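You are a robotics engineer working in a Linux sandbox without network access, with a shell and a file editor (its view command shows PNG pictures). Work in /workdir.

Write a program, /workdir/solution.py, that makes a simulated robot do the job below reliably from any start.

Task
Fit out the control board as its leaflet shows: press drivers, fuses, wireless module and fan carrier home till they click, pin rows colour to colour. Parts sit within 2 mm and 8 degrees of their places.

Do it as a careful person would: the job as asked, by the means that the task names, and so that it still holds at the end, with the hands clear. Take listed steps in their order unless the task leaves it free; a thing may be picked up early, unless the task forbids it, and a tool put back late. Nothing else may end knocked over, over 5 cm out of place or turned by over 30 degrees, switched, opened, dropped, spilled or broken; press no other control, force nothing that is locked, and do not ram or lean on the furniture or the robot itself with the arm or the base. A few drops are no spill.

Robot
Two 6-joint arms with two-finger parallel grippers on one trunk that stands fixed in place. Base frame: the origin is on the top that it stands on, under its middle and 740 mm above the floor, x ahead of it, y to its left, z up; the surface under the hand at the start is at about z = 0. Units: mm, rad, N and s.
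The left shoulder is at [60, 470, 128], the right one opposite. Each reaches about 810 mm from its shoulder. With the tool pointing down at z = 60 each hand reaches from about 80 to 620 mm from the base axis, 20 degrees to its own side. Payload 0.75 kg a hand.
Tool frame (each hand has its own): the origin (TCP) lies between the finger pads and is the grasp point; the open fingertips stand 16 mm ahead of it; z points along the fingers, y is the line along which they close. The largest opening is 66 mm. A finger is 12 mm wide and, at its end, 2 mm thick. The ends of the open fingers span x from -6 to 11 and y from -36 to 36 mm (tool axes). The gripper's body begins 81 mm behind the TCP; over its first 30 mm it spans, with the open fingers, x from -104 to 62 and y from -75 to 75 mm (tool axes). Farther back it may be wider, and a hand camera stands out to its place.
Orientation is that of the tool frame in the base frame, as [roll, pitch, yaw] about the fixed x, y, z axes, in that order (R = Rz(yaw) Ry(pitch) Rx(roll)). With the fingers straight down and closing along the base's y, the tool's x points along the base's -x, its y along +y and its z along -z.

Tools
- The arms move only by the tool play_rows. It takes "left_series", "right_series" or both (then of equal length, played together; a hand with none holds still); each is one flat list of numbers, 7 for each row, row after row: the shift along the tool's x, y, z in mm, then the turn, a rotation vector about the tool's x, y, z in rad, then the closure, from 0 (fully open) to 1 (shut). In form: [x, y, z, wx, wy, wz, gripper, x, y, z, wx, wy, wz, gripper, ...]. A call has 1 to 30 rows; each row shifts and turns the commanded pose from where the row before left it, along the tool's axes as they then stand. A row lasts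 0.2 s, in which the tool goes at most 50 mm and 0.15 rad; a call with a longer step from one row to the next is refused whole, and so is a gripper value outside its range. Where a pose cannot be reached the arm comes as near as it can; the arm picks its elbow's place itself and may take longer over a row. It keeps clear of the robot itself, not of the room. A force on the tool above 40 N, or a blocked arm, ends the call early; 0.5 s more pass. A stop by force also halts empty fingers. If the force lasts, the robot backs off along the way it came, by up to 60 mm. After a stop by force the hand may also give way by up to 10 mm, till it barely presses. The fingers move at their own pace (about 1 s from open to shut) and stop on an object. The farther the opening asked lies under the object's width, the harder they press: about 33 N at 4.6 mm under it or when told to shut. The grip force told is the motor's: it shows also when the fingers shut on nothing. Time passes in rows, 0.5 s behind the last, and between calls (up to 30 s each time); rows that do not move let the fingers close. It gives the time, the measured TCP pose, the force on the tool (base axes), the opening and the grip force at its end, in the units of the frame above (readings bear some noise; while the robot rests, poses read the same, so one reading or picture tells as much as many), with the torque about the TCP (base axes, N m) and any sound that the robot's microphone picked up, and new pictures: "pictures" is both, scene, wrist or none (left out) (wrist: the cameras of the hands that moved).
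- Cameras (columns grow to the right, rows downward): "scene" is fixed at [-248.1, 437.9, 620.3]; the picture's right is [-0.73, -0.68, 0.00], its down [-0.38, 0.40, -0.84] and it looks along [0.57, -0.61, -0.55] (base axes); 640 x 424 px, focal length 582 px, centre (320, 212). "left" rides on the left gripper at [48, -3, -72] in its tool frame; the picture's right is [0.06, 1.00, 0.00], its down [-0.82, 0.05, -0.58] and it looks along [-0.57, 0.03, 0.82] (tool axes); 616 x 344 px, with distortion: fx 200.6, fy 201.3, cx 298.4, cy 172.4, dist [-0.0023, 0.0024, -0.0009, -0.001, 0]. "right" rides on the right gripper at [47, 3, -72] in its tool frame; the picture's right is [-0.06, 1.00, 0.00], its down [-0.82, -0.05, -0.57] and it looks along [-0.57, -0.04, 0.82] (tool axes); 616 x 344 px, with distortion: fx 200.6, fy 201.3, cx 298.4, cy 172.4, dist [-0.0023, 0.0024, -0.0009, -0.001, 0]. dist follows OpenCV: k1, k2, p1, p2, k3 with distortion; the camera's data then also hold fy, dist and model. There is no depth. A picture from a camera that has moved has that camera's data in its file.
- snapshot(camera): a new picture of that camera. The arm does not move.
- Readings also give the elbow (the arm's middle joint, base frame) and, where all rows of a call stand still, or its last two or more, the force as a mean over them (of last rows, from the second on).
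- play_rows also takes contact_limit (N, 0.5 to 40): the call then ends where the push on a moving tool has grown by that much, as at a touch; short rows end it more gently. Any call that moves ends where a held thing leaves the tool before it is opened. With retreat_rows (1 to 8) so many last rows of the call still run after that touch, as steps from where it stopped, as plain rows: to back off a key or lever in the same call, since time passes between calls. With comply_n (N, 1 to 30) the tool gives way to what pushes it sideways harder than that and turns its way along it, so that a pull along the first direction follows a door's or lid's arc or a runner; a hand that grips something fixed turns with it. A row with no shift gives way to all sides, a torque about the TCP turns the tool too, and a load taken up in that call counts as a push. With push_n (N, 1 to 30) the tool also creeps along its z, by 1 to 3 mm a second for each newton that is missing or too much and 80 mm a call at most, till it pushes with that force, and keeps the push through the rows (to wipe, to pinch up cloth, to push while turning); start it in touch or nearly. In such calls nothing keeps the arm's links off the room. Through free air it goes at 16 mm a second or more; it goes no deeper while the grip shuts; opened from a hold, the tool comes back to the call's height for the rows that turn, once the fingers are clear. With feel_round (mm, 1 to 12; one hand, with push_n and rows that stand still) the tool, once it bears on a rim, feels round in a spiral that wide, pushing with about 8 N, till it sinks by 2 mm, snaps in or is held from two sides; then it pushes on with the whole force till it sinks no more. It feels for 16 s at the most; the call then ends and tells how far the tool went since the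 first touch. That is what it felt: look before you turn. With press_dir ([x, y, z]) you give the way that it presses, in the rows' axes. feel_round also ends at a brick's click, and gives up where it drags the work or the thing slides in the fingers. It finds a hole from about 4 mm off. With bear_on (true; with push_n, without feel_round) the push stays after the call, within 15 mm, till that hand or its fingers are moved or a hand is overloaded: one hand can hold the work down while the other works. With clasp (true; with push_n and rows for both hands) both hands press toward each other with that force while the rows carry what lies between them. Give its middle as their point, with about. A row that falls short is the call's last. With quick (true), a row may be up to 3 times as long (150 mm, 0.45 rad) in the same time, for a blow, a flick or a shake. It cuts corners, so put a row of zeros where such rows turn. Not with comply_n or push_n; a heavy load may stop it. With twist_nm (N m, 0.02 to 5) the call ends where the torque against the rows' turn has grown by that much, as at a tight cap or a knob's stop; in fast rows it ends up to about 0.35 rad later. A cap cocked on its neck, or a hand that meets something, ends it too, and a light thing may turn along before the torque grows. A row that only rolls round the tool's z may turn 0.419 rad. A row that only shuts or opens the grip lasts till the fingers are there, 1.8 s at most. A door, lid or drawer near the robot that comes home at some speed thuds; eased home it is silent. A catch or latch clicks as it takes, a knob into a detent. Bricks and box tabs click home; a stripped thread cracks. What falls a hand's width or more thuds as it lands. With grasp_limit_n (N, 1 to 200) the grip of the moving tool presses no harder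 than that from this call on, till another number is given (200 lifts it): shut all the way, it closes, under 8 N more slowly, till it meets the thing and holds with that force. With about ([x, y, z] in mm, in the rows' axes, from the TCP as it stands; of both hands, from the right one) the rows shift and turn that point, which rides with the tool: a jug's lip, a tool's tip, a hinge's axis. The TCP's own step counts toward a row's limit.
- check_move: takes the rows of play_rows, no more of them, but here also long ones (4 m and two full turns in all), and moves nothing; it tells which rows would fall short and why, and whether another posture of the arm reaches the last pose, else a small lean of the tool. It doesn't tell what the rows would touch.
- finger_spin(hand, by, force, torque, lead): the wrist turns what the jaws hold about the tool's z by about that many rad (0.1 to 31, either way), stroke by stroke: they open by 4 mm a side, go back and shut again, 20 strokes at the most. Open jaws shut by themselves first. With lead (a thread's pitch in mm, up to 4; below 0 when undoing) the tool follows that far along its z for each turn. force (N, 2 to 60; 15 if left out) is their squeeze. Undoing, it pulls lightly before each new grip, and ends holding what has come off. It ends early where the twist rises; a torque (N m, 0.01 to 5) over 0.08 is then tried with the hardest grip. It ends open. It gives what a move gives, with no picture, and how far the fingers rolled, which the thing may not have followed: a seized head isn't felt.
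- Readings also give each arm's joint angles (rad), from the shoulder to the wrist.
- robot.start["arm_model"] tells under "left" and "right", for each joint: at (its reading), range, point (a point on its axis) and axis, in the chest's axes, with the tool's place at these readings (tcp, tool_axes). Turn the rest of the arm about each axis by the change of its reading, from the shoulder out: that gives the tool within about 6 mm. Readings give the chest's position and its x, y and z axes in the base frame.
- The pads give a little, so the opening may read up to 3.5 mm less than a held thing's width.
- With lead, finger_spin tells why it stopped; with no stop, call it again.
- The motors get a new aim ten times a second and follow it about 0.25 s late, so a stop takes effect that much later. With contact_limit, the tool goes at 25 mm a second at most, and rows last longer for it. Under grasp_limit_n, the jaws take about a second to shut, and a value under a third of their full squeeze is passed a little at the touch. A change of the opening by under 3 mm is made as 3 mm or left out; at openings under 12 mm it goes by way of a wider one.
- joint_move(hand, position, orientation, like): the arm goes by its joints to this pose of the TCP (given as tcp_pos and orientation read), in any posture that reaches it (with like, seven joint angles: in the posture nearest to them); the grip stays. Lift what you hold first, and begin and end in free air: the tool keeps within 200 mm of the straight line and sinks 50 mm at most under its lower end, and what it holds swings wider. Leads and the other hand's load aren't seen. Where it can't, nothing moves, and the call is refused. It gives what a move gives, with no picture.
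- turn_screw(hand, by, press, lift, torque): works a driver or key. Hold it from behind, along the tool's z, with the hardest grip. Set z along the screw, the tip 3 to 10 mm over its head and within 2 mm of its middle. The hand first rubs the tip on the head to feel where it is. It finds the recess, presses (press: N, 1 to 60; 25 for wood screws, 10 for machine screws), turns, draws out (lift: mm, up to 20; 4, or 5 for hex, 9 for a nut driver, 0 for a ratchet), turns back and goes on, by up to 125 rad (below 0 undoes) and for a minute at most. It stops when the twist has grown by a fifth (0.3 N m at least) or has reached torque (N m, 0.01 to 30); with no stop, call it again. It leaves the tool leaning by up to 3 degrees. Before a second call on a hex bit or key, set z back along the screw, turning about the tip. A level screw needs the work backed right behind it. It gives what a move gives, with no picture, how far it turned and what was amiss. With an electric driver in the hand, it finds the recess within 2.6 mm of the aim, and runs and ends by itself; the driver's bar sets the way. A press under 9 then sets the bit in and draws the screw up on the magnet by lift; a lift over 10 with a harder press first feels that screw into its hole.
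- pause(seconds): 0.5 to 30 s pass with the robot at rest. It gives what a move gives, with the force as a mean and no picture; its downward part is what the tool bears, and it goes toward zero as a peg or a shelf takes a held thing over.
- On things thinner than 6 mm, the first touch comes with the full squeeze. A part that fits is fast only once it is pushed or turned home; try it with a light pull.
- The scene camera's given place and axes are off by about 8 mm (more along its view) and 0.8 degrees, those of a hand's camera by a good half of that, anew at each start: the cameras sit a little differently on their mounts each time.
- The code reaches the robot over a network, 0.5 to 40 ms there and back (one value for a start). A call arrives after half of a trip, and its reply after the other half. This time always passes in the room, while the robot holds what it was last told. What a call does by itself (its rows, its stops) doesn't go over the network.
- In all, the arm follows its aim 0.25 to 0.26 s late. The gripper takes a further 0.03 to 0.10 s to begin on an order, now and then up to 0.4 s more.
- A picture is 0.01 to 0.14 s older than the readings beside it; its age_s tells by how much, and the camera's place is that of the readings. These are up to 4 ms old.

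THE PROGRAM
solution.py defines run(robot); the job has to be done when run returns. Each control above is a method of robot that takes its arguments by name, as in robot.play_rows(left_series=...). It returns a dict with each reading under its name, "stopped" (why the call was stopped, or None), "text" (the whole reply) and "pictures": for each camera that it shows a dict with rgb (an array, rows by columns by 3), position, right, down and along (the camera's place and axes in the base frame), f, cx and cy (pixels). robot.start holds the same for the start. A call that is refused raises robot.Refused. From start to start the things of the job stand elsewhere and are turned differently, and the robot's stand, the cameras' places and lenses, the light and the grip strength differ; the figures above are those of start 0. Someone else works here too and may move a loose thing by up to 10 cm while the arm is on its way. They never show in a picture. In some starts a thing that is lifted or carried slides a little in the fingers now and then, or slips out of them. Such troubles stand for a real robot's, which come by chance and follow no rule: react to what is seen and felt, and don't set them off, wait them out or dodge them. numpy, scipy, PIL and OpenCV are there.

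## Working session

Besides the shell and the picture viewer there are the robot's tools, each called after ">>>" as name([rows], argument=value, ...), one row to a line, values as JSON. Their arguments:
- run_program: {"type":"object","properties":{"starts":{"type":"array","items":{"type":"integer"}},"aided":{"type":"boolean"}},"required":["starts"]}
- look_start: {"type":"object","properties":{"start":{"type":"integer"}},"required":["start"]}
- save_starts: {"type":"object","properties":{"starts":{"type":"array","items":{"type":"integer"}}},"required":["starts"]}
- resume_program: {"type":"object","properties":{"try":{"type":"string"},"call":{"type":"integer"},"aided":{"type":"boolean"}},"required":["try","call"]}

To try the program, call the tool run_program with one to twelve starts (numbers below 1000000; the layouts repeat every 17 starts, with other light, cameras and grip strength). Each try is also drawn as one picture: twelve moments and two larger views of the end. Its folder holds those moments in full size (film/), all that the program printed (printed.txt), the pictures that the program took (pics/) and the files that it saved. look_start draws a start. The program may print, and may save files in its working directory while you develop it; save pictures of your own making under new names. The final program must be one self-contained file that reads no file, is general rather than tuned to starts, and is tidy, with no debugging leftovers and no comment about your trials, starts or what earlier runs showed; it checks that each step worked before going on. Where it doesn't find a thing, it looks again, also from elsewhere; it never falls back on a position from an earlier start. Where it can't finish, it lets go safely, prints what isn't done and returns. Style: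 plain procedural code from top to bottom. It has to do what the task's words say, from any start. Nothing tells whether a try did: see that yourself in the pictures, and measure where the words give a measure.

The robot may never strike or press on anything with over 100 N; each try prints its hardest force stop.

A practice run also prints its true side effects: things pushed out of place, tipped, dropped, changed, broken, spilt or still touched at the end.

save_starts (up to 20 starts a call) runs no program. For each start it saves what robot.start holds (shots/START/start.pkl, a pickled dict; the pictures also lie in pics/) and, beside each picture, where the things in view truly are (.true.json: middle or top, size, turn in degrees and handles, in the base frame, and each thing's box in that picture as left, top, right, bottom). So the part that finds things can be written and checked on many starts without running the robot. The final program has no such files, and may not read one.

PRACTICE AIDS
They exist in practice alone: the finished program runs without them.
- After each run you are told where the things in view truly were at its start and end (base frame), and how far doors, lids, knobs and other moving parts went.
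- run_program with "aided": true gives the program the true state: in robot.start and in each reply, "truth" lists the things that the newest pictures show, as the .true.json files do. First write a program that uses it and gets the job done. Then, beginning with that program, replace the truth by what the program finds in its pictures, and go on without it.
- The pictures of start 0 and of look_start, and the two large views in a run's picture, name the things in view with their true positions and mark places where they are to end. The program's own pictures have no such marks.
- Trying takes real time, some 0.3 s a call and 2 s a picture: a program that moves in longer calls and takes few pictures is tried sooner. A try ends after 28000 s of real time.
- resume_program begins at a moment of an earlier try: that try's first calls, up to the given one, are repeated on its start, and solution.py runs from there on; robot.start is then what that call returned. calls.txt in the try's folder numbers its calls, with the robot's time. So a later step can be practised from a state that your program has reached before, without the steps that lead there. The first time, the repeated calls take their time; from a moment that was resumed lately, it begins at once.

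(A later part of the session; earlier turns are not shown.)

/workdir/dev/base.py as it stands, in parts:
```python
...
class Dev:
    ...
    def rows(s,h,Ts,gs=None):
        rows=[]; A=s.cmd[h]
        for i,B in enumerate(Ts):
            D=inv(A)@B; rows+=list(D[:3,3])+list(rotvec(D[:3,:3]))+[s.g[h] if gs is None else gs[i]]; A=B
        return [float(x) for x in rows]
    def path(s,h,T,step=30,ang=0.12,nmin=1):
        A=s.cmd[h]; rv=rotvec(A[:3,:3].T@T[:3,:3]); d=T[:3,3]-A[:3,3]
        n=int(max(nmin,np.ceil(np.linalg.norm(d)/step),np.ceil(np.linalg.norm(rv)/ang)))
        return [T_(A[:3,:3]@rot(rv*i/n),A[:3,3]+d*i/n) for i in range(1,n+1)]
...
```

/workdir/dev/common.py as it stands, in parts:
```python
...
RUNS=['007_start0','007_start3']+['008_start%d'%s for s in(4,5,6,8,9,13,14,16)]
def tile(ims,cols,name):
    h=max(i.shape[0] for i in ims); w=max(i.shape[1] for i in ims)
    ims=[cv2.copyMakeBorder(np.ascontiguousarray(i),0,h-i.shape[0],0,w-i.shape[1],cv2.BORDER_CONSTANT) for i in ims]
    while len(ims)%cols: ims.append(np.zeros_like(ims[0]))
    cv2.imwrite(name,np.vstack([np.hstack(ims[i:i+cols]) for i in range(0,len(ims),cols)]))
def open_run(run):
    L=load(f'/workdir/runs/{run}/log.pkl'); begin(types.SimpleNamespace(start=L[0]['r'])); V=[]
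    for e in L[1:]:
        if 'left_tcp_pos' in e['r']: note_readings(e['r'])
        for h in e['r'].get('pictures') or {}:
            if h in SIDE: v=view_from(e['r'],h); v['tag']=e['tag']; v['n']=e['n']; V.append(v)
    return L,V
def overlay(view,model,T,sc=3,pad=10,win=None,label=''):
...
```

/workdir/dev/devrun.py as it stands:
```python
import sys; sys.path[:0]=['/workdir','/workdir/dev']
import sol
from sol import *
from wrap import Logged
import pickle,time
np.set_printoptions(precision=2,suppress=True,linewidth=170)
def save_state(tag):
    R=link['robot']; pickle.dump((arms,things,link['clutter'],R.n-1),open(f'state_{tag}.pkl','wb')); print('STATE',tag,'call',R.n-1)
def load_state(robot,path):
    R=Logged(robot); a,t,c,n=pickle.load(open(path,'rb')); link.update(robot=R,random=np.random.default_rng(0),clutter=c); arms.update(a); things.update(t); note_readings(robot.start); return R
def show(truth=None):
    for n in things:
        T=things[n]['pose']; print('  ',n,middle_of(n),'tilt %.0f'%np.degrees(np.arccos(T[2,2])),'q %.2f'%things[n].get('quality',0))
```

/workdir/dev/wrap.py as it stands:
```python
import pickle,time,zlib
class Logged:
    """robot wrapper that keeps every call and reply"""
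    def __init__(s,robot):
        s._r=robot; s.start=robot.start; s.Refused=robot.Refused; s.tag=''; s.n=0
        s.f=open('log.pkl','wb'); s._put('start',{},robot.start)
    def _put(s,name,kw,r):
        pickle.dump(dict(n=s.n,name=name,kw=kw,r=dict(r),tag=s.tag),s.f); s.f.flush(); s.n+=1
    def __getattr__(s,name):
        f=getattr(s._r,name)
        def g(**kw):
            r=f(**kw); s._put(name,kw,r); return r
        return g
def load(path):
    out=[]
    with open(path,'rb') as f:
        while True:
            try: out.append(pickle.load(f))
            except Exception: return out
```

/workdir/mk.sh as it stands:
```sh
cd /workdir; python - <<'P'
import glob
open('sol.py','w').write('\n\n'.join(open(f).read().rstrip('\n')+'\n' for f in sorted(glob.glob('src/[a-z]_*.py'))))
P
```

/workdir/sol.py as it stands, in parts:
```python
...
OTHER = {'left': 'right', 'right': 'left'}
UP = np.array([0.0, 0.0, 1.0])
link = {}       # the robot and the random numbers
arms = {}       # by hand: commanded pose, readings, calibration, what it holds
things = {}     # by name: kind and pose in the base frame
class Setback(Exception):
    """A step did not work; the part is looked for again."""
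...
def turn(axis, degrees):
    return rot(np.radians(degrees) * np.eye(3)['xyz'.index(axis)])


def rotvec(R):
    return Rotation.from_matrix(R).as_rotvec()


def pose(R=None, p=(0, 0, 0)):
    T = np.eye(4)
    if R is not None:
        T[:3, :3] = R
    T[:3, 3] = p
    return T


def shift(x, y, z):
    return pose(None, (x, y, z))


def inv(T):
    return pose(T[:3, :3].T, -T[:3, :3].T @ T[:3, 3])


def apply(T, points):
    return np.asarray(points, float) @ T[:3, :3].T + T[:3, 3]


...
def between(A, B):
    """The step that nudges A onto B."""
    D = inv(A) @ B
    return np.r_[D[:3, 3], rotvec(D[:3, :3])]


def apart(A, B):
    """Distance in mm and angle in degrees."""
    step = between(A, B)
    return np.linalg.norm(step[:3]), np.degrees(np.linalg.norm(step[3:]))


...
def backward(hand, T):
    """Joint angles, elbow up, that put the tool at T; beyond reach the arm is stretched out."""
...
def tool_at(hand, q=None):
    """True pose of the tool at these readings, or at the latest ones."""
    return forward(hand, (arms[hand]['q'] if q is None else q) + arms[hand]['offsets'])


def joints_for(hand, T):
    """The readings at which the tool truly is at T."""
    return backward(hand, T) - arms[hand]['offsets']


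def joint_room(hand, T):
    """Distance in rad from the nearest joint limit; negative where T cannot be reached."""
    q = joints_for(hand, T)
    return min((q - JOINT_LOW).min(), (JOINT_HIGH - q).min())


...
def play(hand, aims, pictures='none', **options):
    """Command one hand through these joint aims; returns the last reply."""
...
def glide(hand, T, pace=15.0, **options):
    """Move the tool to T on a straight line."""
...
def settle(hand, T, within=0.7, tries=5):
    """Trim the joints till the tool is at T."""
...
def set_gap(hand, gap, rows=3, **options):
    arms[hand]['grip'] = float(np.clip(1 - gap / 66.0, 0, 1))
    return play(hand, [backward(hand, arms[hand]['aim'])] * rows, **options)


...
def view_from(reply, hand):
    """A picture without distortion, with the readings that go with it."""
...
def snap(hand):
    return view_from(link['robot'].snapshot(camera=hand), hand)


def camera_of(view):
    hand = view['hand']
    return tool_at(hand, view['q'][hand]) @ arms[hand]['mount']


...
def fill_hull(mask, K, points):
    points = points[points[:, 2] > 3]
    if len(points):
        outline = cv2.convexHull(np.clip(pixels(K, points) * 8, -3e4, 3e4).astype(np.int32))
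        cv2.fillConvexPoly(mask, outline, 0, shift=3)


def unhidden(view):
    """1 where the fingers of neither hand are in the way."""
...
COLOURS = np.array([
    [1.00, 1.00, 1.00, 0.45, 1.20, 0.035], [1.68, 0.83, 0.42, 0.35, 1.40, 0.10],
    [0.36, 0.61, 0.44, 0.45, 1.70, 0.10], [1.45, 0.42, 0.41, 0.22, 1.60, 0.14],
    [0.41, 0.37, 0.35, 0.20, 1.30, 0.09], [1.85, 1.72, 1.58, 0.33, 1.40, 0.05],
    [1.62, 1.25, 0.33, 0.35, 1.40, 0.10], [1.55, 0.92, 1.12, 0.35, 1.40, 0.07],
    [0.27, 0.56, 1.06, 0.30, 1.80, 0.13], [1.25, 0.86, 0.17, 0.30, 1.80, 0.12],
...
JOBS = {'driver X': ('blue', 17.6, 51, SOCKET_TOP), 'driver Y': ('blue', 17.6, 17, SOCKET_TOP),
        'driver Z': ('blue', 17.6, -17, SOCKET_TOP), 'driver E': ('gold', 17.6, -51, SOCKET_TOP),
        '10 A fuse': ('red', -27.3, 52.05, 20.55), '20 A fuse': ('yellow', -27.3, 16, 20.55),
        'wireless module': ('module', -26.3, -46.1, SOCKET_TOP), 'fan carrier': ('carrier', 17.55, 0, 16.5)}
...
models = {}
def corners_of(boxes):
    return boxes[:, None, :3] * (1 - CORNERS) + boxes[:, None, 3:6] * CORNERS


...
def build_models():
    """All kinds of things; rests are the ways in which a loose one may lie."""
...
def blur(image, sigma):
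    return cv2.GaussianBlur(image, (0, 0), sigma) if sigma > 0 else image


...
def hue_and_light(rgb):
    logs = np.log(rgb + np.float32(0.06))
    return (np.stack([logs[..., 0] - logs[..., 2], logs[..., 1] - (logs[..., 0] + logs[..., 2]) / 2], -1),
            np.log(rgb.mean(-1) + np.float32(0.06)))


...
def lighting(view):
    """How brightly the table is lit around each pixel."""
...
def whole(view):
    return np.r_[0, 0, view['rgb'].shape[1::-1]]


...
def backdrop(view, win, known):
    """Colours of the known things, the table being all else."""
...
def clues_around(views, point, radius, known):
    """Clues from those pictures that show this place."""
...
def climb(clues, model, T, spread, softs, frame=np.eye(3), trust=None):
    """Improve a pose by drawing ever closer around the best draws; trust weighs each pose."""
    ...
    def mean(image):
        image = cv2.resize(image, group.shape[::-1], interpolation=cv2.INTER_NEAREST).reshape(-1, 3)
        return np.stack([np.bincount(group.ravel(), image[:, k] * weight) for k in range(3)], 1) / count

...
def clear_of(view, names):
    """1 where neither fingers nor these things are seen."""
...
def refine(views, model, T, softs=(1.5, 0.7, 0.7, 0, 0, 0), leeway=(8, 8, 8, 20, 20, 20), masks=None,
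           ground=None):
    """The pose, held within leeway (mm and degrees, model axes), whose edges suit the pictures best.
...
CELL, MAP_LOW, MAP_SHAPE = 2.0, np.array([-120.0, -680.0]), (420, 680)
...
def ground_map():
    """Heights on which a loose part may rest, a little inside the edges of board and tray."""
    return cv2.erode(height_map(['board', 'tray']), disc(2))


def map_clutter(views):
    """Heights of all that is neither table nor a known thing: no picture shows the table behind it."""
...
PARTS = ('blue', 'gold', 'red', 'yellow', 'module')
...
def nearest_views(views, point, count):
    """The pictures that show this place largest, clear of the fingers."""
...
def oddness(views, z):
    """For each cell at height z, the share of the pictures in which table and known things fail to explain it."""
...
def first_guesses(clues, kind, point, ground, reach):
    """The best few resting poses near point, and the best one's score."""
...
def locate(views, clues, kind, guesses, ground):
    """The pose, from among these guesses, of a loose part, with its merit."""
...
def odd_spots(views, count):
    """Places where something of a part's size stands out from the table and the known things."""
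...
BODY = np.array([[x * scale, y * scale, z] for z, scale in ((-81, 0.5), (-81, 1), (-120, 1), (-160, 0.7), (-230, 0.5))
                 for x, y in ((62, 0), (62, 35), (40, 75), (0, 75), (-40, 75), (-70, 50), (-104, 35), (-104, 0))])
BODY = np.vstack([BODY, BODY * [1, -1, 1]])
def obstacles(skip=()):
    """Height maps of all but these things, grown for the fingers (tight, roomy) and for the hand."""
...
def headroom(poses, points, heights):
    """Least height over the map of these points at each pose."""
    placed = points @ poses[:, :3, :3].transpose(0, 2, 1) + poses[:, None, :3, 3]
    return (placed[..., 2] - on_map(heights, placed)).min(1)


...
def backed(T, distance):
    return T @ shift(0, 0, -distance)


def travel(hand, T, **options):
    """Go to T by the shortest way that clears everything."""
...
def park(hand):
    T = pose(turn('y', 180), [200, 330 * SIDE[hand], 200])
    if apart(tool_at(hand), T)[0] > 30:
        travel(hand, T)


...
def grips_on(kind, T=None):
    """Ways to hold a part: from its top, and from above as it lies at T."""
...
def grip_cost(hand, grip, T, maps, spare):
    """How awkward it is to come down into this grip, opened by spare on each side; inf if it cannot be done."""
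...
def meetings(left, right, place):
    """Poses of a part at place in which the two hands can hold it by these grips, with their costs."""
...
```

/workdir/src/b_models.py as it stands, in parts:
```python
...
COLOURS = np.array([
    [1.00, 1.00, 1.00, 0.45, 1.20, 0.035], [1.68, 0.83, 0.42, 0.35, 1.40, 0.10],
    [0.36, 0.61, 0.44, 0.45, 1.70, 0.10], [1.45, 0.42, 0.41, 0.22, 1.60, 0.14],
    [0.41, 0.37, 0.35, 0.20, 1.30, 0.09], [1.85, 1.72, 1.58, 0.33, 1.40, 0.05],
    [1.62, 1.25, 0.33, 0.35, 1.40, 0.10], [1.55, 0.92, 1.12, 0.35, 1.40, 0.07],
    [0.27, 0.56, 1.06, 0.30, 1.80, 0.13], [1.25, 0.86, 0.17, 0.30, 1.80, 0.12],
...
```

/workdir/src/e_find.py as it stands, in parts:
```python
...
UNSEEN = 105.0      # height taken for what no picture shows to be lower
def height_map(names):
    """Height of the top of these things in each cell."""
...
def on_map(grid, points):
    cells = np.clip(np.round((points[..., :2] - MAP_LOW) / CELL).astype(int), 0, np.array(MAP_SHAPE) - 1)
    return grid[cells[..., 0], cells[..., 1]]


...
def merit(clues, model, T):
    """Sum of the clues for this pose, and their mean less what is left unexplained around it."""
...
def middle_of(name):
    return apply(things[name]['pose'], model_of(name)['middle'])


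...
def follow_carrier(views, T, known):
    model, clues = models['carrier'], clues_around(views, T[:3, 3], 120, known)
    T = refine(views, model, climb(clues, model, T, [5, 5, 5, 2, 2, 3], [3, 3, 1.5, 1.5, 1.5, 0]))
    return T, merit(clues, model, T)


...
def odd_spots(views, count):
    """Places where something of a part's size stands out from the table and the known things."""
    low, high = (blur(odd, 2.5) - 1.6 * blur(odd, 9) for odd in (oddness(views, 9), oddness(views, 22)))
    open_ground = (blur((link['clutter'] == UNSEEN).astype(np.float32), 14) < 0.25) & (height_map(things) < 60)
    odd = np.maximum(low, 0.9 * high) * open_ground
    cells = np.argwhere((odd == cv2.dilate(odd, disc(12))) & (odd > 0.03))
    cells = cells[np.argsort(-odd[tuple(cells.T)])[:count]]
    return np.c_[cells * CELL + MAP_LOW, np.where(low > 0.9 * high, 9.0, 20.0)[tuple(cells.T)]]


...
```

```bash
cd /workdir/dev && cat >> common.py <<'E'
def open_state(run,tag='survey'):
    L,V=open_run(run); a,t,c,n=pickle.load(open(f'/workdir/runs/{run}/state_{tag}.pkl','rb')); arms.update(a); things.update(t); link['clutter']=c
    return L,V
E
cat > t10.py <<'E'
from common import *
build_models(); ims=[]
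for run,p in (('009_start0',[338,100,12]),('009_start14',[285,-37,17])):
    L,V=open_state(run); p=np.array(p,float)
    for n in list(things):
        if n in JOBS and n!='fan carrier': del things[n]
    map_clutter(V); sp=odd_spots(V,13); print(sp.astype(int).tolist())
    near=nearest_views(V,p,3); clues=clues_around(near,p,34,list(things)); ground=ground_map()
    for k in PARTS:
        g,s=first_guesses(clues,k,p,ground,5); T,m=locate(near,clues,k,g,ground); print(k,s,m,apply(T,models[k]['middle']),T[2,2])
        if k==('blue' if run.endswith('t0') else 'gold'): ims+=[overlay(v,models[k],inv(camera_of(v))@T,4,20) for v in near]
    for z in(9,22):
        o=oddness(V,z); c=((p[:2]-MAP_LOW)/CELL).astype(int); ims.append(cv2.cvtColor(cv2.resize((o[c[0]-30:c[0]+30,c[1]-30:c[1]+30][::-1,::-1]*255).astype(np.uint8),None,fx=5,fy=5),cv2.COLOR_GRAY2BGR))
tile(ims,5,'/workdir/v/a.png')
E
python t10.py
```

```text
[[156, 48, 9], [378, 116, 9], [346, 174, 9], [376, -126, 9], [508, 678, 9], [418, 68, 9], [376, -4, 9], [488, 590, 20], [488, 610, 9], [470, 534, 20], [482, 560, 9], [480, 452, 9], [480, 496, 9]]
blue 1050.9959990139746 [1320.29    0.53] [337.83  99.9   11.45] -0.9995652656658591
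gold -61.60945229621038 [110.45   0.04] [337.68 100.03  11.78] -0.9995045106324738
red 55.21415843504474 [126.05   0.  ] [336.82  97.58  11.33] -0.29102427288773497
yellow -117.6235002703895 [-78.69  -0.25] [338.28  97.81  10.25] 0.26889897763938
module 245.99059788505963 [324.03   0.11] [334.52  99.9   13.39] 0.22981082890057639
[[146, -272, 9], [374, 18, 9], [400, -144, 9], [368, -232, 9], [108, -216, 9], [512, 628, 9], [262, -80, 9], [490, 564, 9], [480, 502, 9], [498, -496, 9], [470, 484, 20], [478, 438, 9], [518, -536, 9]]
blue -28.102664805859185 [ 0.63 -0.12] [282.35 -38.21  17.93] 0.036074780950329795
gold 430.32303630270144 [529.22   0.21] [286.02 -37.72  18.36] 0.9701043047969035
red 276.5620805619541 [285.31   0.1 ] [286.28 -37.72  16.05] -0.2128094544883299
yellow 159.34052348421622 [165.06   0.02] [284.6  -36.51  19.07] 0.8087407687064427
module -83.65671124573642 [ 0.04 -0.12] [284.54 -39.83  19.84] -0.5418426919964783
```

View /workdir/v/a.png

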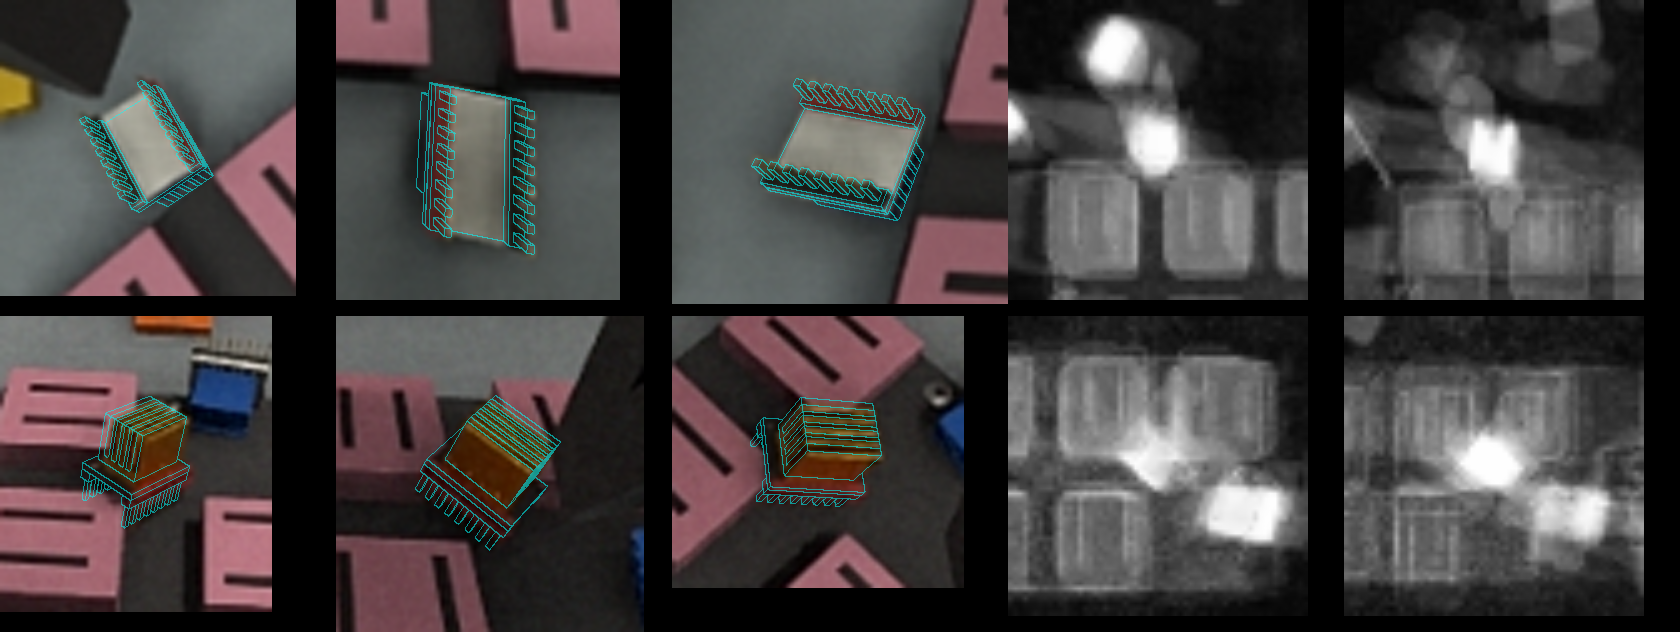

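```bash
cd /workdir/dev && cat > t11.py <<'E'
from common import *
build_models(); rows={}
names='TABLE, ORANGE, GREEN, RED, BLACK, WHITE, YELLOW, PINK, BLUE, GOLD, NAVY, STEEL, BRASS'.split(', ')
for run in RUNS:
    L,V=open_run(run); a,th,s=pickle.load(open(f'/workdir/dev/cal_{run}.pkl','rb')); arms.update(a); things.update(th); del s,L
    for v in V:
        if v['tag'] not in('survey','tray','board'): continue
        col=backdrop(v,whole(v),['board','tray']); rgb=v['rgb']/arms[v['hand']]['table']/lighting(v)[...,None]; m=unhidden(v)
        for c in np.unique(col)[1:]:
            k=(cv2.erode((col==c).astype(np.uint8),np.ones((4,4),np.uint8))>0)&(m>0)
            if k.sum()>8: rows.setdefault(c,{}).setdefault(run,[]).append(rgb[k][::max(1,k.sum()//60)])
for c,d in sorted(rows.items()):
    r=np.vstack([np.vstack(x) for x in d.values()]).astype(np.float32); h,l=hue_and_light(r); own=hue_and_light(COLOURS[c,:3].astype(np.float32))[0]
    print(names[c],len(r),np.median(r,0),'hue',np.median(h,0),'own',own,'mad',np.median(np.abs(h-np.median(h,0)),0)*1.5,'light',np.percentile(r.mean(1)/COLOURS[c,:3].mean(),[3,25,75,97]))
    if c in(PINK,ORANGE,BLACK): print('    ',' '.join(str(np.median(hue_and_light(np.vstack(x).astype(np.float32))[0],0)) for x in d.values()))
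E
python t11.py
```

```text
ORANGE 9833 [1.5  0.75 0.33] hue [1.39 0.  ] own [ 1.29 -0.03] mad [0.31 0.08] light [0.31 0.69 1.   1.16]
     [ 1.44 -0.  ] [ 1.4  -0.01] [1.41 0.02] [ 1.38 -0.  ] [ 1.43 -0.01] [1.44 0.  ] [1.32 0.  ] [ 1.42 -0.01] [1.41 0.  ] [1.31 0.  ]
GREEN 9263 [0.39 0.62 0.44] hue [-0.11  0.34] own [-0.17  0.38] mad [0.15 0.16] light [0.56 0.88 1.28 2.97]
RED 9474 [1.12 0.4  0.39] hue [ 1.07 -0.5 ] own [ 1.17 -0.56] mad [0.21 0.11] light [0.23 0.41 1.05 1.24]
BLACK 10816 [0.47 0.43 0.42] hue [ 0.08 -0.02] own [ 0.14 -0.02] mad [0.03 0.02] light [0.39 1.02 1.32 1.84]
     [ 0.08 -0.02] [ 0.09 -0.02] [ 0.09 -0.02] [ 0.08 -0.02] [ 0.08 -0.02] [ 0.08 -0.02] [ 0.08 -0.02] [ 0.08 -0.02] [ 0.09 -0.02] [ 0.07 -0.03]
WHITE 8542 [1.75 1.66 1.55] hue [0.15 0.01] own [0.15 0.01] mad [0.02 0.01] light [0.3  0.58 1.03 1.12]
YELLOW 7294 [1.3  1.04 0.43] hue [1.04 0.29] own [1.46 0.48] mad [0.21 0.09] light [0.19 0.56 0.95 1.04]
PINK 8429 [1.5  0.95 1.05] hue [ 0.35 -0.27] own [ 0.31 -0.34] mad [0.02 0.02] light [0.27 0.86 1.02 1.12]
     [ 0.35 -0.28] [ 0.35 -0.28] [ 0.34 -0.26] [ 0.35 -0.26] [ 0.36 -0.28] [ 0.35 -0.28] [ 0.34 -0.26] [ 0.36 -0.28] [ 0.34 -0.27] [ 0.33 -0.26]
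```

```bash
cd /workdir && python - <<'P'
s=open('src/b_models.py').read()
s=s.replace("[1.68, 0.83, 0.42, 0.35, 1.40, 0.10]","[1.58, 0.78, 0.36, 0.28, 1.40, 0.11]").replace("[1.55, 0.92, 1.12, 0.35, 1.40, 0.07]","[1.50, 0.95, 1.05, 0.25, 1.40, 0.08]")
s=s.replace("[0.41, 0.37, 0.35, 0.20, 1.30, 0.09]","[0.43, 0.39, 0.38, 0.20, 1.45, 0.09]").replace("[0.36, 0.61, 0.44, 0.45, 1.70, 0.10]","[0.38, 0.62, 0.44, 0.40, 2.00, 0.12]")
open('src/b_models.py','w').write(s)
s=open('src/e_find.py').read()
s=s.replace("low, high = (blur(odd, 2.5) - 1.6 * blur(odd, 9) for odd in (oddness(views, 9), oddness(views, 22)))",
"low, high = (blur(odd ** 3, 2.5) - 1.4 * blur(odd ** 3, 9) for odd in (oddness(views, 9), oddness(views, 22)))")
s=s.replace("""    open_ground = (blur((link['clutter'] == UNSEEN).astype(np.float32), 14) < 0.25) & (height_map(things) < 60)
    odd = np.maximum(low, 0.9 * high) * open_ground
""","""    hidden = (link['clutter'] == UNSEEN) | (height_map(things) > 60)
    odd = np.maximum(low, 0.9 * high) * (blur(hidden.astype(np.float32), 14) < 0.25)
""")
open('src/e_find.py','w').write(s)
P
cat > src/h_work.py <<'E'
# ---------------------------------------------------------------- picking up

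def others(name):
    return [other for other in things if other != name]


def relocate(name, views):
    """Find the loose thing again in these close pictures."""
    thing, point = things[name], middle_of(name)
    if thing['kind'] == 'carrier':
        T, (_, quality) = follow_carrier(views, thing['pose'], others(name))
    else:
        clues, ground = clues_around(views, point, 36, others(name)), ground_map()
        guesses = [thing['pose']] + first_guesses(clues, thing['kind'], point, ground, 8)[0]
        T, (_, quality) = locate(views, clues, thing['kind'], guesses, ground)
    print('   relocate', name, np.round(between(thing['pose'], T) * [1, 1, 1, 57, 57, 57], 1), round(quality, 2))
    if quality < 0.1:
        raise Setback('it is not where it was')
    thing.update(pose=T, quality=quality)


def best_grip(hand, name, uses, near=None):
    """The least awkward grip for one of these uses, or None; near is a tool pose to stay close to."""
    T, maps, best = things[name]['pose'], obstacles([name]), dict(total=np.inf)
    for grip in sorted(grips_on(things[name]['kind'], T), key=lambda each: each['cost']):
        for spare in (5, 2.5):
            if grip['use'] in uses and grip['cost'] < best['total']:
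                total = grip_cost(hand, grip, T, maps, spare) + 1.5 * ((grip['tool'][2, 0] < -0.5) and grip['use'] == 'pass')
                total += 0 if near is None else apart(near, T @ grip['tool'])[1] / 25
                best = min(best, dict(grip, spare=spare, total=total), key=lambda each: each['total'])
    return best if best['total'] < np.inf else None


def open_to(hand, gap):
    """The fingers go to this gap during the next move."""
    arms[hand]['grip'] = float(np.clip(1 - gap / 66.0, 0, 1))


def close_on(hand, name, grip, T):
    """Shut the fingers on a thing at T."""
    set_gap(hand, 0, 1)
    print('   gap', hand, arms[hand]['gap'], grip['width'], arms[hand]['squeeze'], arms[hand]['force'])
    arms[hand]['holds'] = dict(grip, name=name, kind=JOBS[name][0], pose=inv(tool_at(hand)) @ T)


def see_load(hand, views):
    """Measure how the thing sits in the hand."""
    load = arms[hand]['holds']
    model, T = models[load['kind']], tool_at(hand) @ load['pose']
    clues = clues_around(views, apply(T, model['middle']), model['radius'] + 12, list(things))
    frame = tool_at(hand)[:3, :3]
    T = climb(clues, model, T, [1.5, 0.5, 1.5, 2, 5, 2], [1.5, 1.5, 0, 0, 0], frame)
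    T = refine(views, model, T, leeway=(1.5, 1.5, 1.5, 4, 4, 4))
    new = inv(tool_at(hand)) @ T
    D = new @ inv(load['pose'])
    print('   load', hand, np.round(apply(new, model['middle']) - apply(load['pose'], model['middle']), 1),
          np.round(np.degrees(rotvec(D[:3, :3])), 1), np.round(merit(clues, model, T), 2), 'gap', arms[hand]['gap'])
    load['pose'] = new


def pick(hand, name, uses):
    park(OTHER[hand])
    views, grip = [], None
    for distance in (65, 28, 0):
        grip = best_grip(hand, name, uses, tool_at(hand) if grip else None)
        if not grip:
            raise Setback('no way to grip it')
        T = things[name]['pose'] @ grip['tool']
        print('   grip', grip['use'], grip['axis'], round(grip['total'], 1), grip['spare'], T[:3, 2].round(2))
        open_to(hand, grip['width'] + 2 * grip['spare'])
        if distance:
            views.append(view_from(travel(hand, backed(T, distance), pictures='wrist'), hand))
            relocate(name, views)
    glide(hand, backed(T, 3), 8)
    settle(hand, T)
    print('   at', between(T, tool_at(hand)).round(2), arms[hand]['force'])
    close_on(hand, name, grip, things.pop(name)['pose'])
    see_load(hand, [view_from(glide(hand, backed(T, 45), pictures='wrist'), hand)])


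# ---------------------------------------------------------------- from hand to hand

def free_spots(radius):
    """Places on the bare table that both hands reach, the roomiest first."""
    room = cv2.distanceTransform((obstacles()[0] < 1).astype(np.uint8), cv2.DIST_L2, 3) * CELL
    spots = np.array(list(itertools.product(np.arange(130, 440, 15), np.arange(-90, 120, 15), [0.0])))
    cost = np.maximum(radius - on_map(room, spots), 0) + np.hypot(spots[:, 0] - 230, spots[:, 1]) / 15
    return spots[np.argsort(cost)]


def plan_meeting(load):
    """The part's pose and the right hand's grip for the hand-over."""
    left, maps, plans = inv(load['pose']), obstacles(), []
    for grip in grips_on(load['kind']):
        if grip['axis'] != load['axis']:
            for cost, T in meetings(left, grip['tool'], free_spots(40)[0] + 60 * UP):
                room = min(headroom(np.array([T @ left, T @ grip['tool']]), BODY, maps[2]).min(), 25)
                plans.append((cost + (25 - room) / 15 + grip['cost'], shift(0, 0, 25 - room) @ T, grip))
    if not plans:
        raise Setback('the hands cannot meet')
    return min(plans, key=lambda each: each[0])[1:]


def hand_over():
    load = arms['left']['holds']
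    T, grip = plan_meeting(load)
    travel('left', T @ inv(load['pose']))
    print('   meet', T[:3, 3], tool_at('left')[:3, 2], (T @ grip['tool'])[:3, 2], arms['left']['q'], joints_for('right', T @ grip['tool']))
    open_to('right', grip['width'] + 10)
    views = [snap('left')]
    see_load('left', views)
    views.append(view_from(travel('right', backed(tool_at('left') @ load['pose'] @ grip['tool'], 50), pictures='wrist'), 'right'))
    see_load('left', views)
    views.append(view_from(glide('right', backed(tool_at('left') @ load['pose'] @ grip['tool'], 18), pictures='wrist'), 'right'))
    see_load('left', views)
    T = tool_at('left') @ load['pose']
    glide('right', backed(T @ grip['tool'], 3), 8)
    settle('right', T @ grip['tool'])
    print('   at', between(T @ grip['tool'], tool_at('right')).round(2), arms['right']['force'])
    close_on('right', load['name'], grip, T)
    set_gap('left', load['width'] + 14, 1)
    arms['left']['holds'] = None
    view = view_from(glide('left', backed(tool_at('left'), 40), pictures='wrist'), 'left')
    see_load('right', [view, snap('right')])
    park('left')


# ---------------------------------------------------------------- pressing home

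def see_board(view, hand=None):
    """The board's pose as this picture shows it."""
    mask = clear_of(view, [name for name in things if name in JOBS])
    load = arms[hand]['holds'] if hand else None
    if load:
        for corners in corners_of(models[load['kind']]['boxes'] + np.r_[[-1.5] * 3, [1.5] * 3, 0]):
            fill_hull(mask, view['K'], apply(inv(arms[hand]['mount']) @ load['pose'], corners))
    T = refine([view], models['board'], things['board']['pose'], leeway=(3, 3, 3, 1, 1, 1), masks=[mask])
    print('   board', (between(things['board']['pose'], T) * [1, 1, 1, 57, 57, 57]).round(2))
    return T


def line_up(name):
    load, board = arms['right']['holds'], things['board']['pose']
    place = shift(*JOBS[name][1:])
    if load['kind'] in ('red', 'yellow', 'carrier'):
        place = max((place, place @ pose(turn('z', 180))), key=lambda each: joint_room('right', board @ each @ inv(load['pose'])))
    for height in (30, 10):
        T = board @ place @ shift(0, 0, height) @ inv(load['pose'])
        view = view_from((travel if height > 20 else glide)('right', T, pictures='wrist'), 'right')
        see_load('right', [view])
        board = see_board(view, 'right')
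    return board @ place
E
sh mk.sh
cat > solution.py <<'E'
import sys; sys.path[:0]=['/workdir','/workdir/dev']
from devrun import *
def run(robot):
    build_models(); R=load_state(robot,'/workdir/runs/009_start0/state_survey.pkl')
    things['driver Z']=dict(kind='blue',pose=pose(turn('z',-7)@turn('x',180),[337.8,100,17]))
    name='driver X'
    pick('left',name,('pass',)); save_state('picked')
    hand_over(); save_state('passed')
    goal=line_up(name); load=arms['right']['holds']
    T=goal@shift(0,0,7.5)@inv(load['pose']); settle('right',T,0.4); print(between(T,tool_at('right')))
    save_state('lined'); pickle.dump(goal,open('goal.pkl','wb'))
    r=play('right',[backward('right',arms['right']['aim'])]*20,pictures='wrist',push_n=15); print(r['text'])
    print(between(goal,tool_at('right')@load['pose']))
E
```

```text
(no output)
```

>>> resume_program(try="009_start0", call=23, aided=true)

```text
start 0: the program ran to its end; ended at 150 s after 30 calls; force stops 0; side effects: cb driver0 is still touched; picture: runs/010_start0/film.png
truly, at the start (base frame, mm): blue motor driver middle [349.0, 172.0, 7.0], turned 131.0 degrees; blue motor driver middle [338.0, 102.0, 12.0], turned 83.0 degrees; blue motor driver middle [422.0, 72.0, 7.0], turned 20.0 degrees; gold motor driver middle [379.0, -125.0, 7.0], turned 155.0 degrees; red fuse middle [151.0, 50.0, 3.0], turned 58.0 degrees; yellow fuse middle [380.0, 122.0, 3.0], turned -27.0 degrees; wireless module middle [369.0, -2.0, 7.0], turned -88.0 degrees; fan carrier middle [307.0, -359.0, 24.0], turned 28.0 degrees; spare gear middle [281.0, 234.0, 25.0], turned -90.0 degrees; board leaflet middle [568.0, -166.0, 133.0], turned -87.0 degrees; cover nut middle [281.0, 379.0, 97.0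], turned -90.0 degrees; extruder cover middle [281.0, 424.0, 85.0], turned -90.0 degrees; stripped gear middle [281.0, 413.0, 68.0], turned -84.0 degrees; extruder leaflet middle [585.0, 424.0, 133.0], turned -90.0 degrees
truly, at the end (base frame, mm): blue motor driver middle [300.0, -125.0, 30.0], turned -94.0 degrees; blue motor driver middle [338.0, 102.0, 12.0], turned 83.0 degrees; blue motor driver middle [422.0, 72.0, 7.0], turned 20.0 degrees; gold motor driver middle [379.0, -125.0, 7.0], turned 155.0 degrees; red fuse middle [151.0, 50.0, 3.0], turned 58.0 degrees; yellow fuse middle [380.0, 122.0, 3.0], turned -27.0 degrees; wireless module middle [369.0, -2.0, 7.0], turned -88.0 degrees; fan carrier middle [307.0, -359.0, 24.0], turned 28.0 degrees; spare gear middle [281.0, 234.0, 25.0], turned -90.0 degrees; board leaflet middle [568.0, -166.0, 133.0], turned -87.0 degrees; extruder leaflet middle [585.0, 424.0, 133.0], turned -90.0 degrees
   grip pass 0 2.0 5 [ 0.  0. -1.]
   relocate driver X [ -1.4  -4.2  -0.9  -5.3  -4.5 -71.6] 0.73
   grip pass 1 3.7 5 [-0.24 -0.17 -0.96]
   relocate driver X [-2.4  0.8  0.7  4.5  3.4 72.2] 0.65
   grip pass 0 2.7 5 [-0. -0. -1.]
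   at [-0.8  -0.38 -0.86  0.   -0.   -0.  ] [ 3.6 -4.5  2.3]
   gap left 19.2 20.3 33.3 [ 3.6 -4.2  4. ]
   load left [ 0.4 -0.7 -0.3] [1.9 0.2 1.5] [1850.87    0.69] gap 19.2
STATE picked call 10
   meet [190.     0.    61.39] [-0.26 -0.77 -0.58] [-0.27  0.78 -0.57] [1.05 0.33 2.05 1.43 0.69 1.62] [1.   0.29 2.06 1.49 0.71 0.04]
   load left [-0.3  0.2  0.7] [-1.7  0.9 -1. ] [1569.21    0.59] gap 19.2
   load left [-0.3 -0.3 -2.8] [ 0.4 -0.4  0.3] [1111.15    0.36] gap 19.2
   load left [-0.6 -0.3 -0.1] [-0.8  0.6 -0.3] [997.05   0.29] gap 19.2
   at [-0.78 -0.54  0.    0.   -0.   -0.  ] [ 0.5  0.9 -0.6]
   gap right 9.3 11.2 33.5 [1.5 2.5 0.5]
   load right [-0.1 -0.6 -0.5] [ 0.4  0.4 -0. ] [693.89   0.38] gap 9.3
STATE passed call 25
   load right [ 0.3  0.2 -1.2] [  4.  -10.9   0.4] [303.3   0.1] gap 9.2
   board [0.56 0.4  0.37 0.09 0.54 0.08]
   load right [-0.1  0.4  1.9] [ 1.9 -4.5 -5.1] [293.94   0.11] gap 9.2
   board [0.5  0.46 0.27 0.09 0.59 0.04]
[-0.04  0.12  0.22 -0.    0.    0.  ]
STATE lined call 29
time: 150.5
left_tcp_pos: [209.4, 340.4, 203.3]
left_orientation: [3.072, 0.066, -3.134]
left_force: [2.9, -2.7, 0.0]
left_mean force: [2.63, -3.17, 0.36]
left_moment: [-0.11, -0.07, 0.02]
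left_finger_gap: 34.2
left_gripper_force: 0.1
left_joint angles: [0.812, -0.534, 0.0, 2.154, -0.096, 1.529, 0.826]
left_elbow: [-10.0, 543.9, 415.8]
right_tcp_pos: [291.6, -122.5, 46.6]
right_orientation: [3.067, -0.274, -0.122]
right_force: [-5.7, -2.1, 18.6]
right_mean force: [-4.02, 0.33, 18.06]
right_moment: [-0.22, -0.03, 0.04]
right_finger_gap: 9.3
right_gripper_force: 33.3
right_joint angles: [1.117, 0.33, 0.0, 1.782, -0.332, 1.038, -1.721]
right_elbow: [126.8, -332.0, 393.0]
right joints allow a turn about the tool's z of: [4.712, -1.222]
chest position: [0.1, 0.0, 128.0]
chest axes: [[1.0, 0.0, 0.0002], [0.0, 1.0, -0.0001], [-0.0002, 0.0001, 1.0]]
[ 1.04 -0.26  3.03  0.   -0.01  0.01]
```

```bash
cd /workdir && python dev/sh.py v/a.png 3 1.6 110,40,510,320 010_start0:1-40
```

```text
(no output)
```

View /workdir/v/a.png

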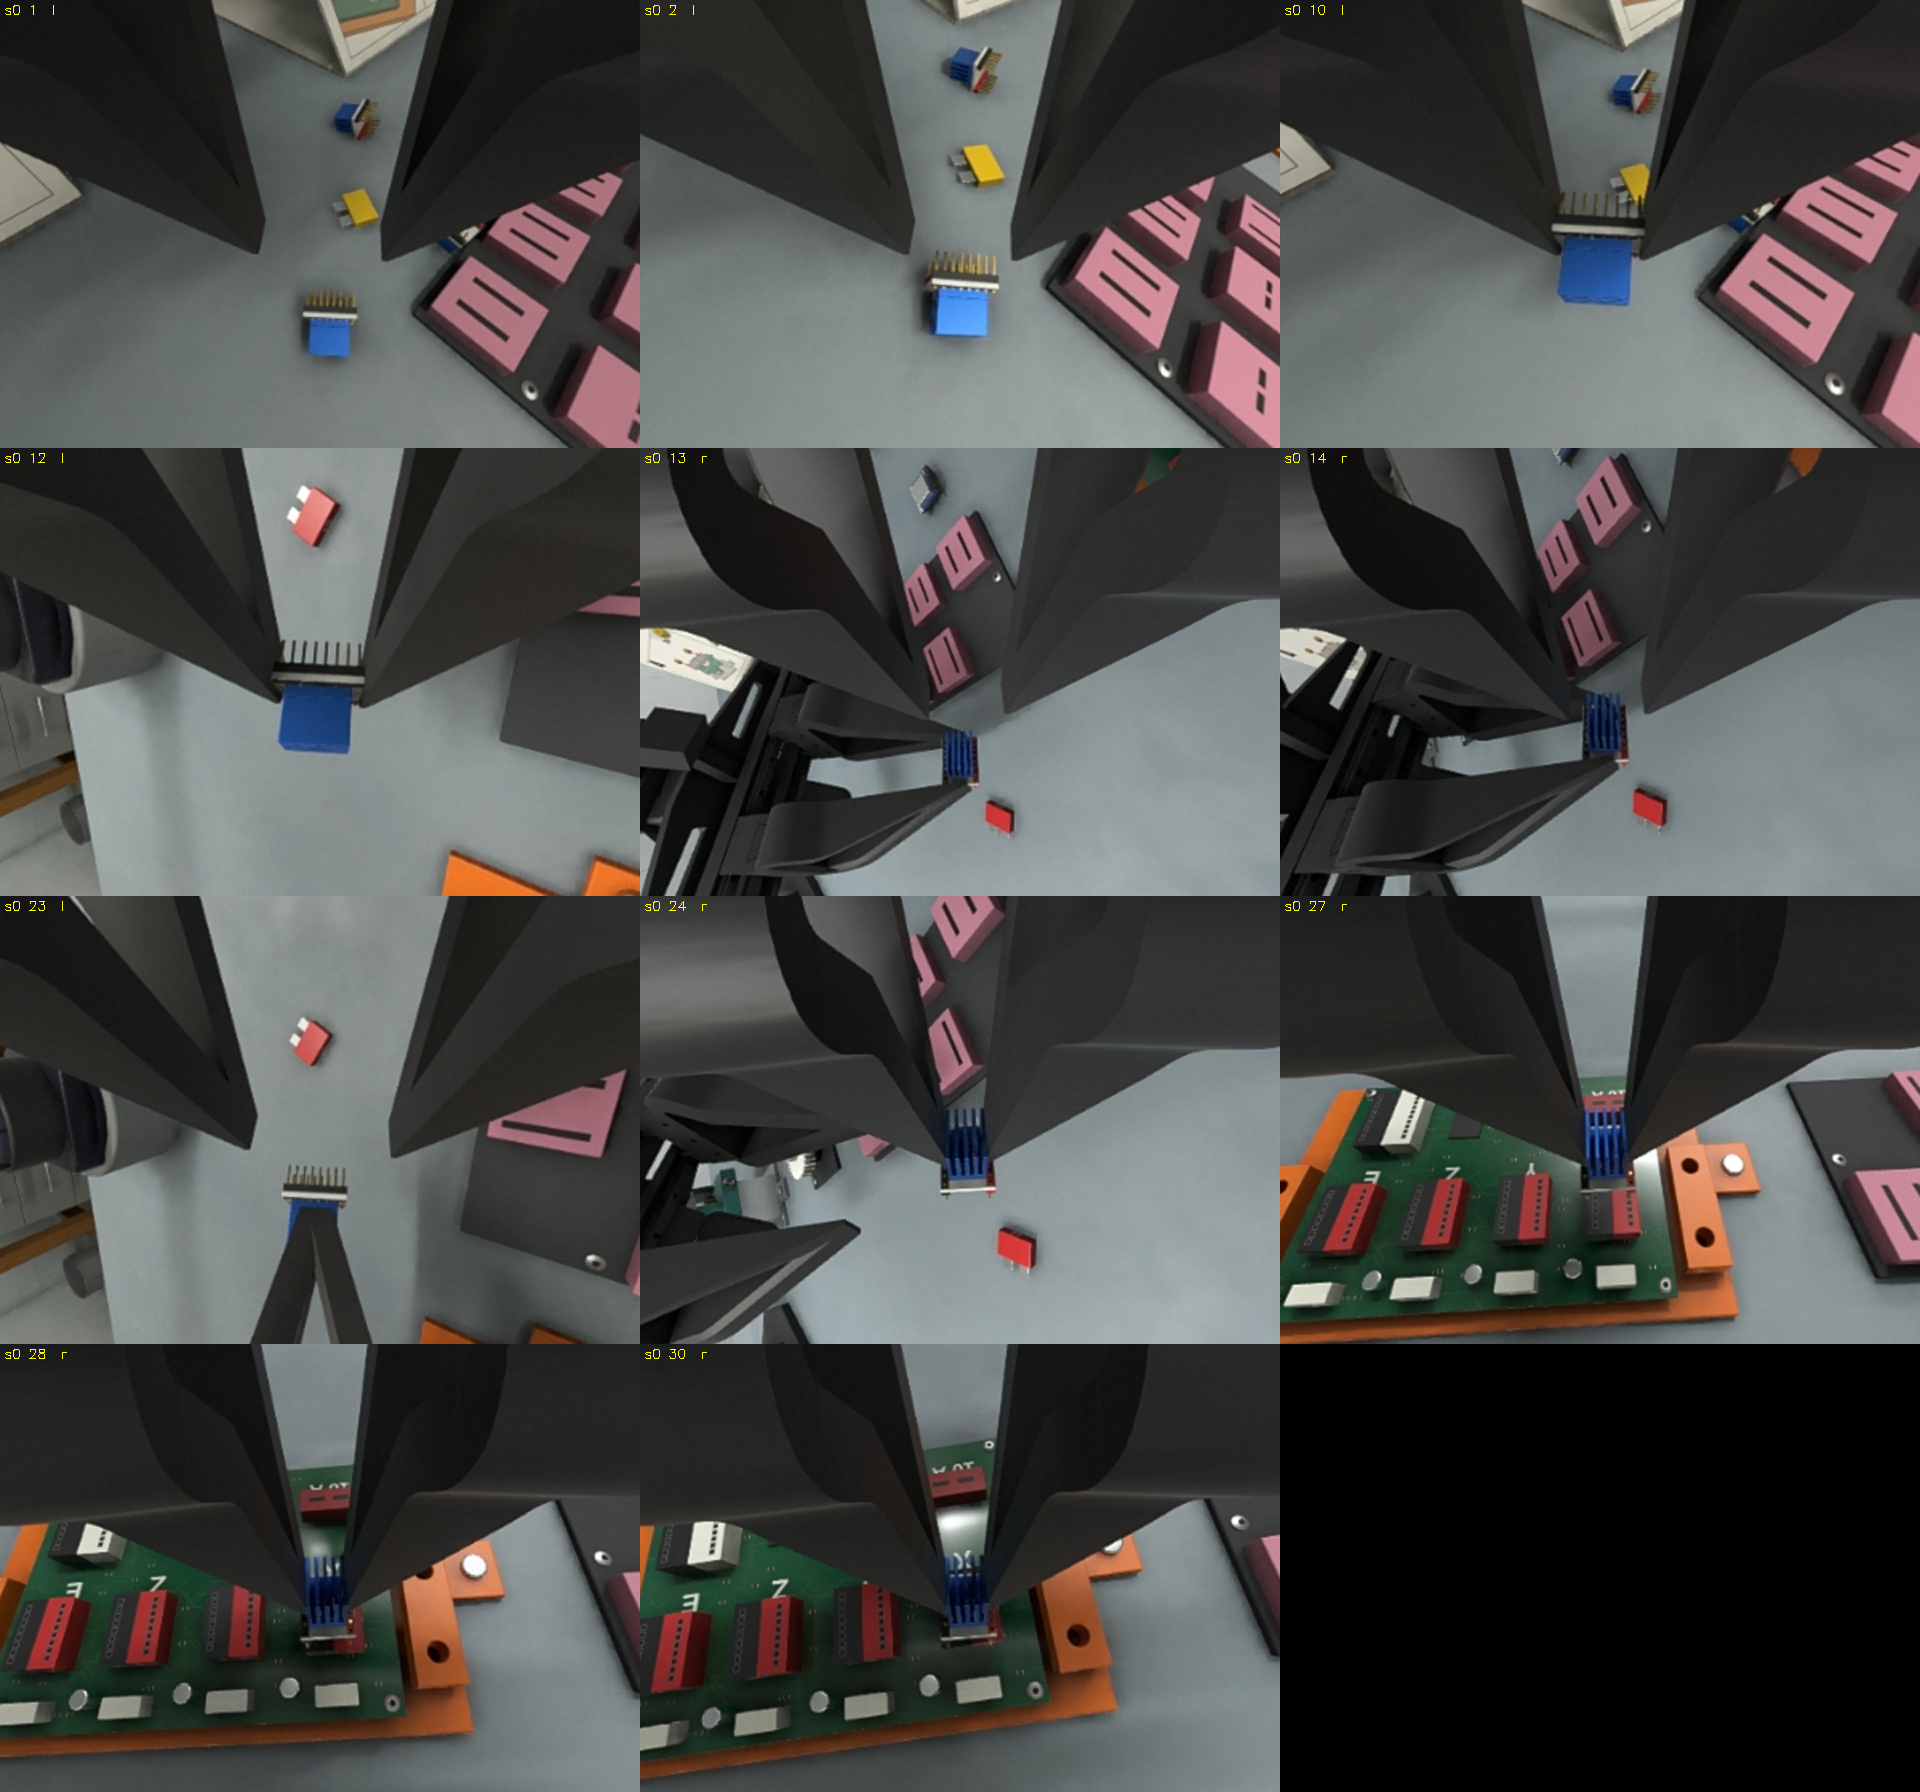

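```bash
cd /workdir && cat > solution.py <<'E'
import sys; sys.path[:0]=['/workdir','/workdir/dev']
from devrun import *
def tr(r,name='blue motor driver'):
    t=[x for x in r.get('truth') or [] if x['name']==name and x['centre'][1]<-80]
    return [(x['centre'],x['yaw'],x['tilt']) for x in t]
def snd(r): return [l for l in r['text'].split('\n') if not l.startswith(('left_','right_','chest','time','right joints','left joints'))]
def run(robot):
    build_models(); R=load_state(robot,'/workdir/runs/010_start0/state_passed.pkl')
    park('left'); load=arms['right']['holds']; name='driver X'; place=shift(*JOBS[name][1:]); board=things['board']['pose']
    print(load['pose'])
    for height in (30,10):
        T = board @ place @ shift(0, 0, height) @ inv(load['pose'])
        view = view_from((travel if height > 20 else glide)('right', T, pictures='wrist'), 'right'); board=see_board(view,'right')
    goal=board@place; save_state('lined'); pickle.dump(goal,open('goal.pkl','wb'))
    still=lambda n:[backward('right',arms['right']['aim'])]*n
    for dx,dy in ((0,0),(1,0),(-1,0),(2,0),(-2,0),(0,1),(0,-1),(0,2),(0,-2),(0,0)):
        T=goal@shift(dx,dy,8)@inv(load['pose']); glide('right',T); settle('right',T,0.4); a=between(goal,tool_at('right')@load['pose'])[:3]; f0=arms['right']['force']
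        r=play('right',still(12),push_n=4); 
        print((dx,dy),a,f0,'->',between(goal,tool_at('right')@load['pose'])[:3],arms['right']['force'],snd(r))
    for f in (8,12,16,20,25,30):
        r=play('right',still(10),push_n=f,pictures='wrist')
        print(f,between(goal,tool_at('right')@load['pose'])[:3],arms['right']['force'],snd(r),tr(r))
        if 'click' in r['text']: break
    print(r.keys())
    set_gap('right',20,1); r=glide('right',backed(tool_at('right'),40),pictures='wrist'); print(tr(r))
E
```

```text
(no output)
```

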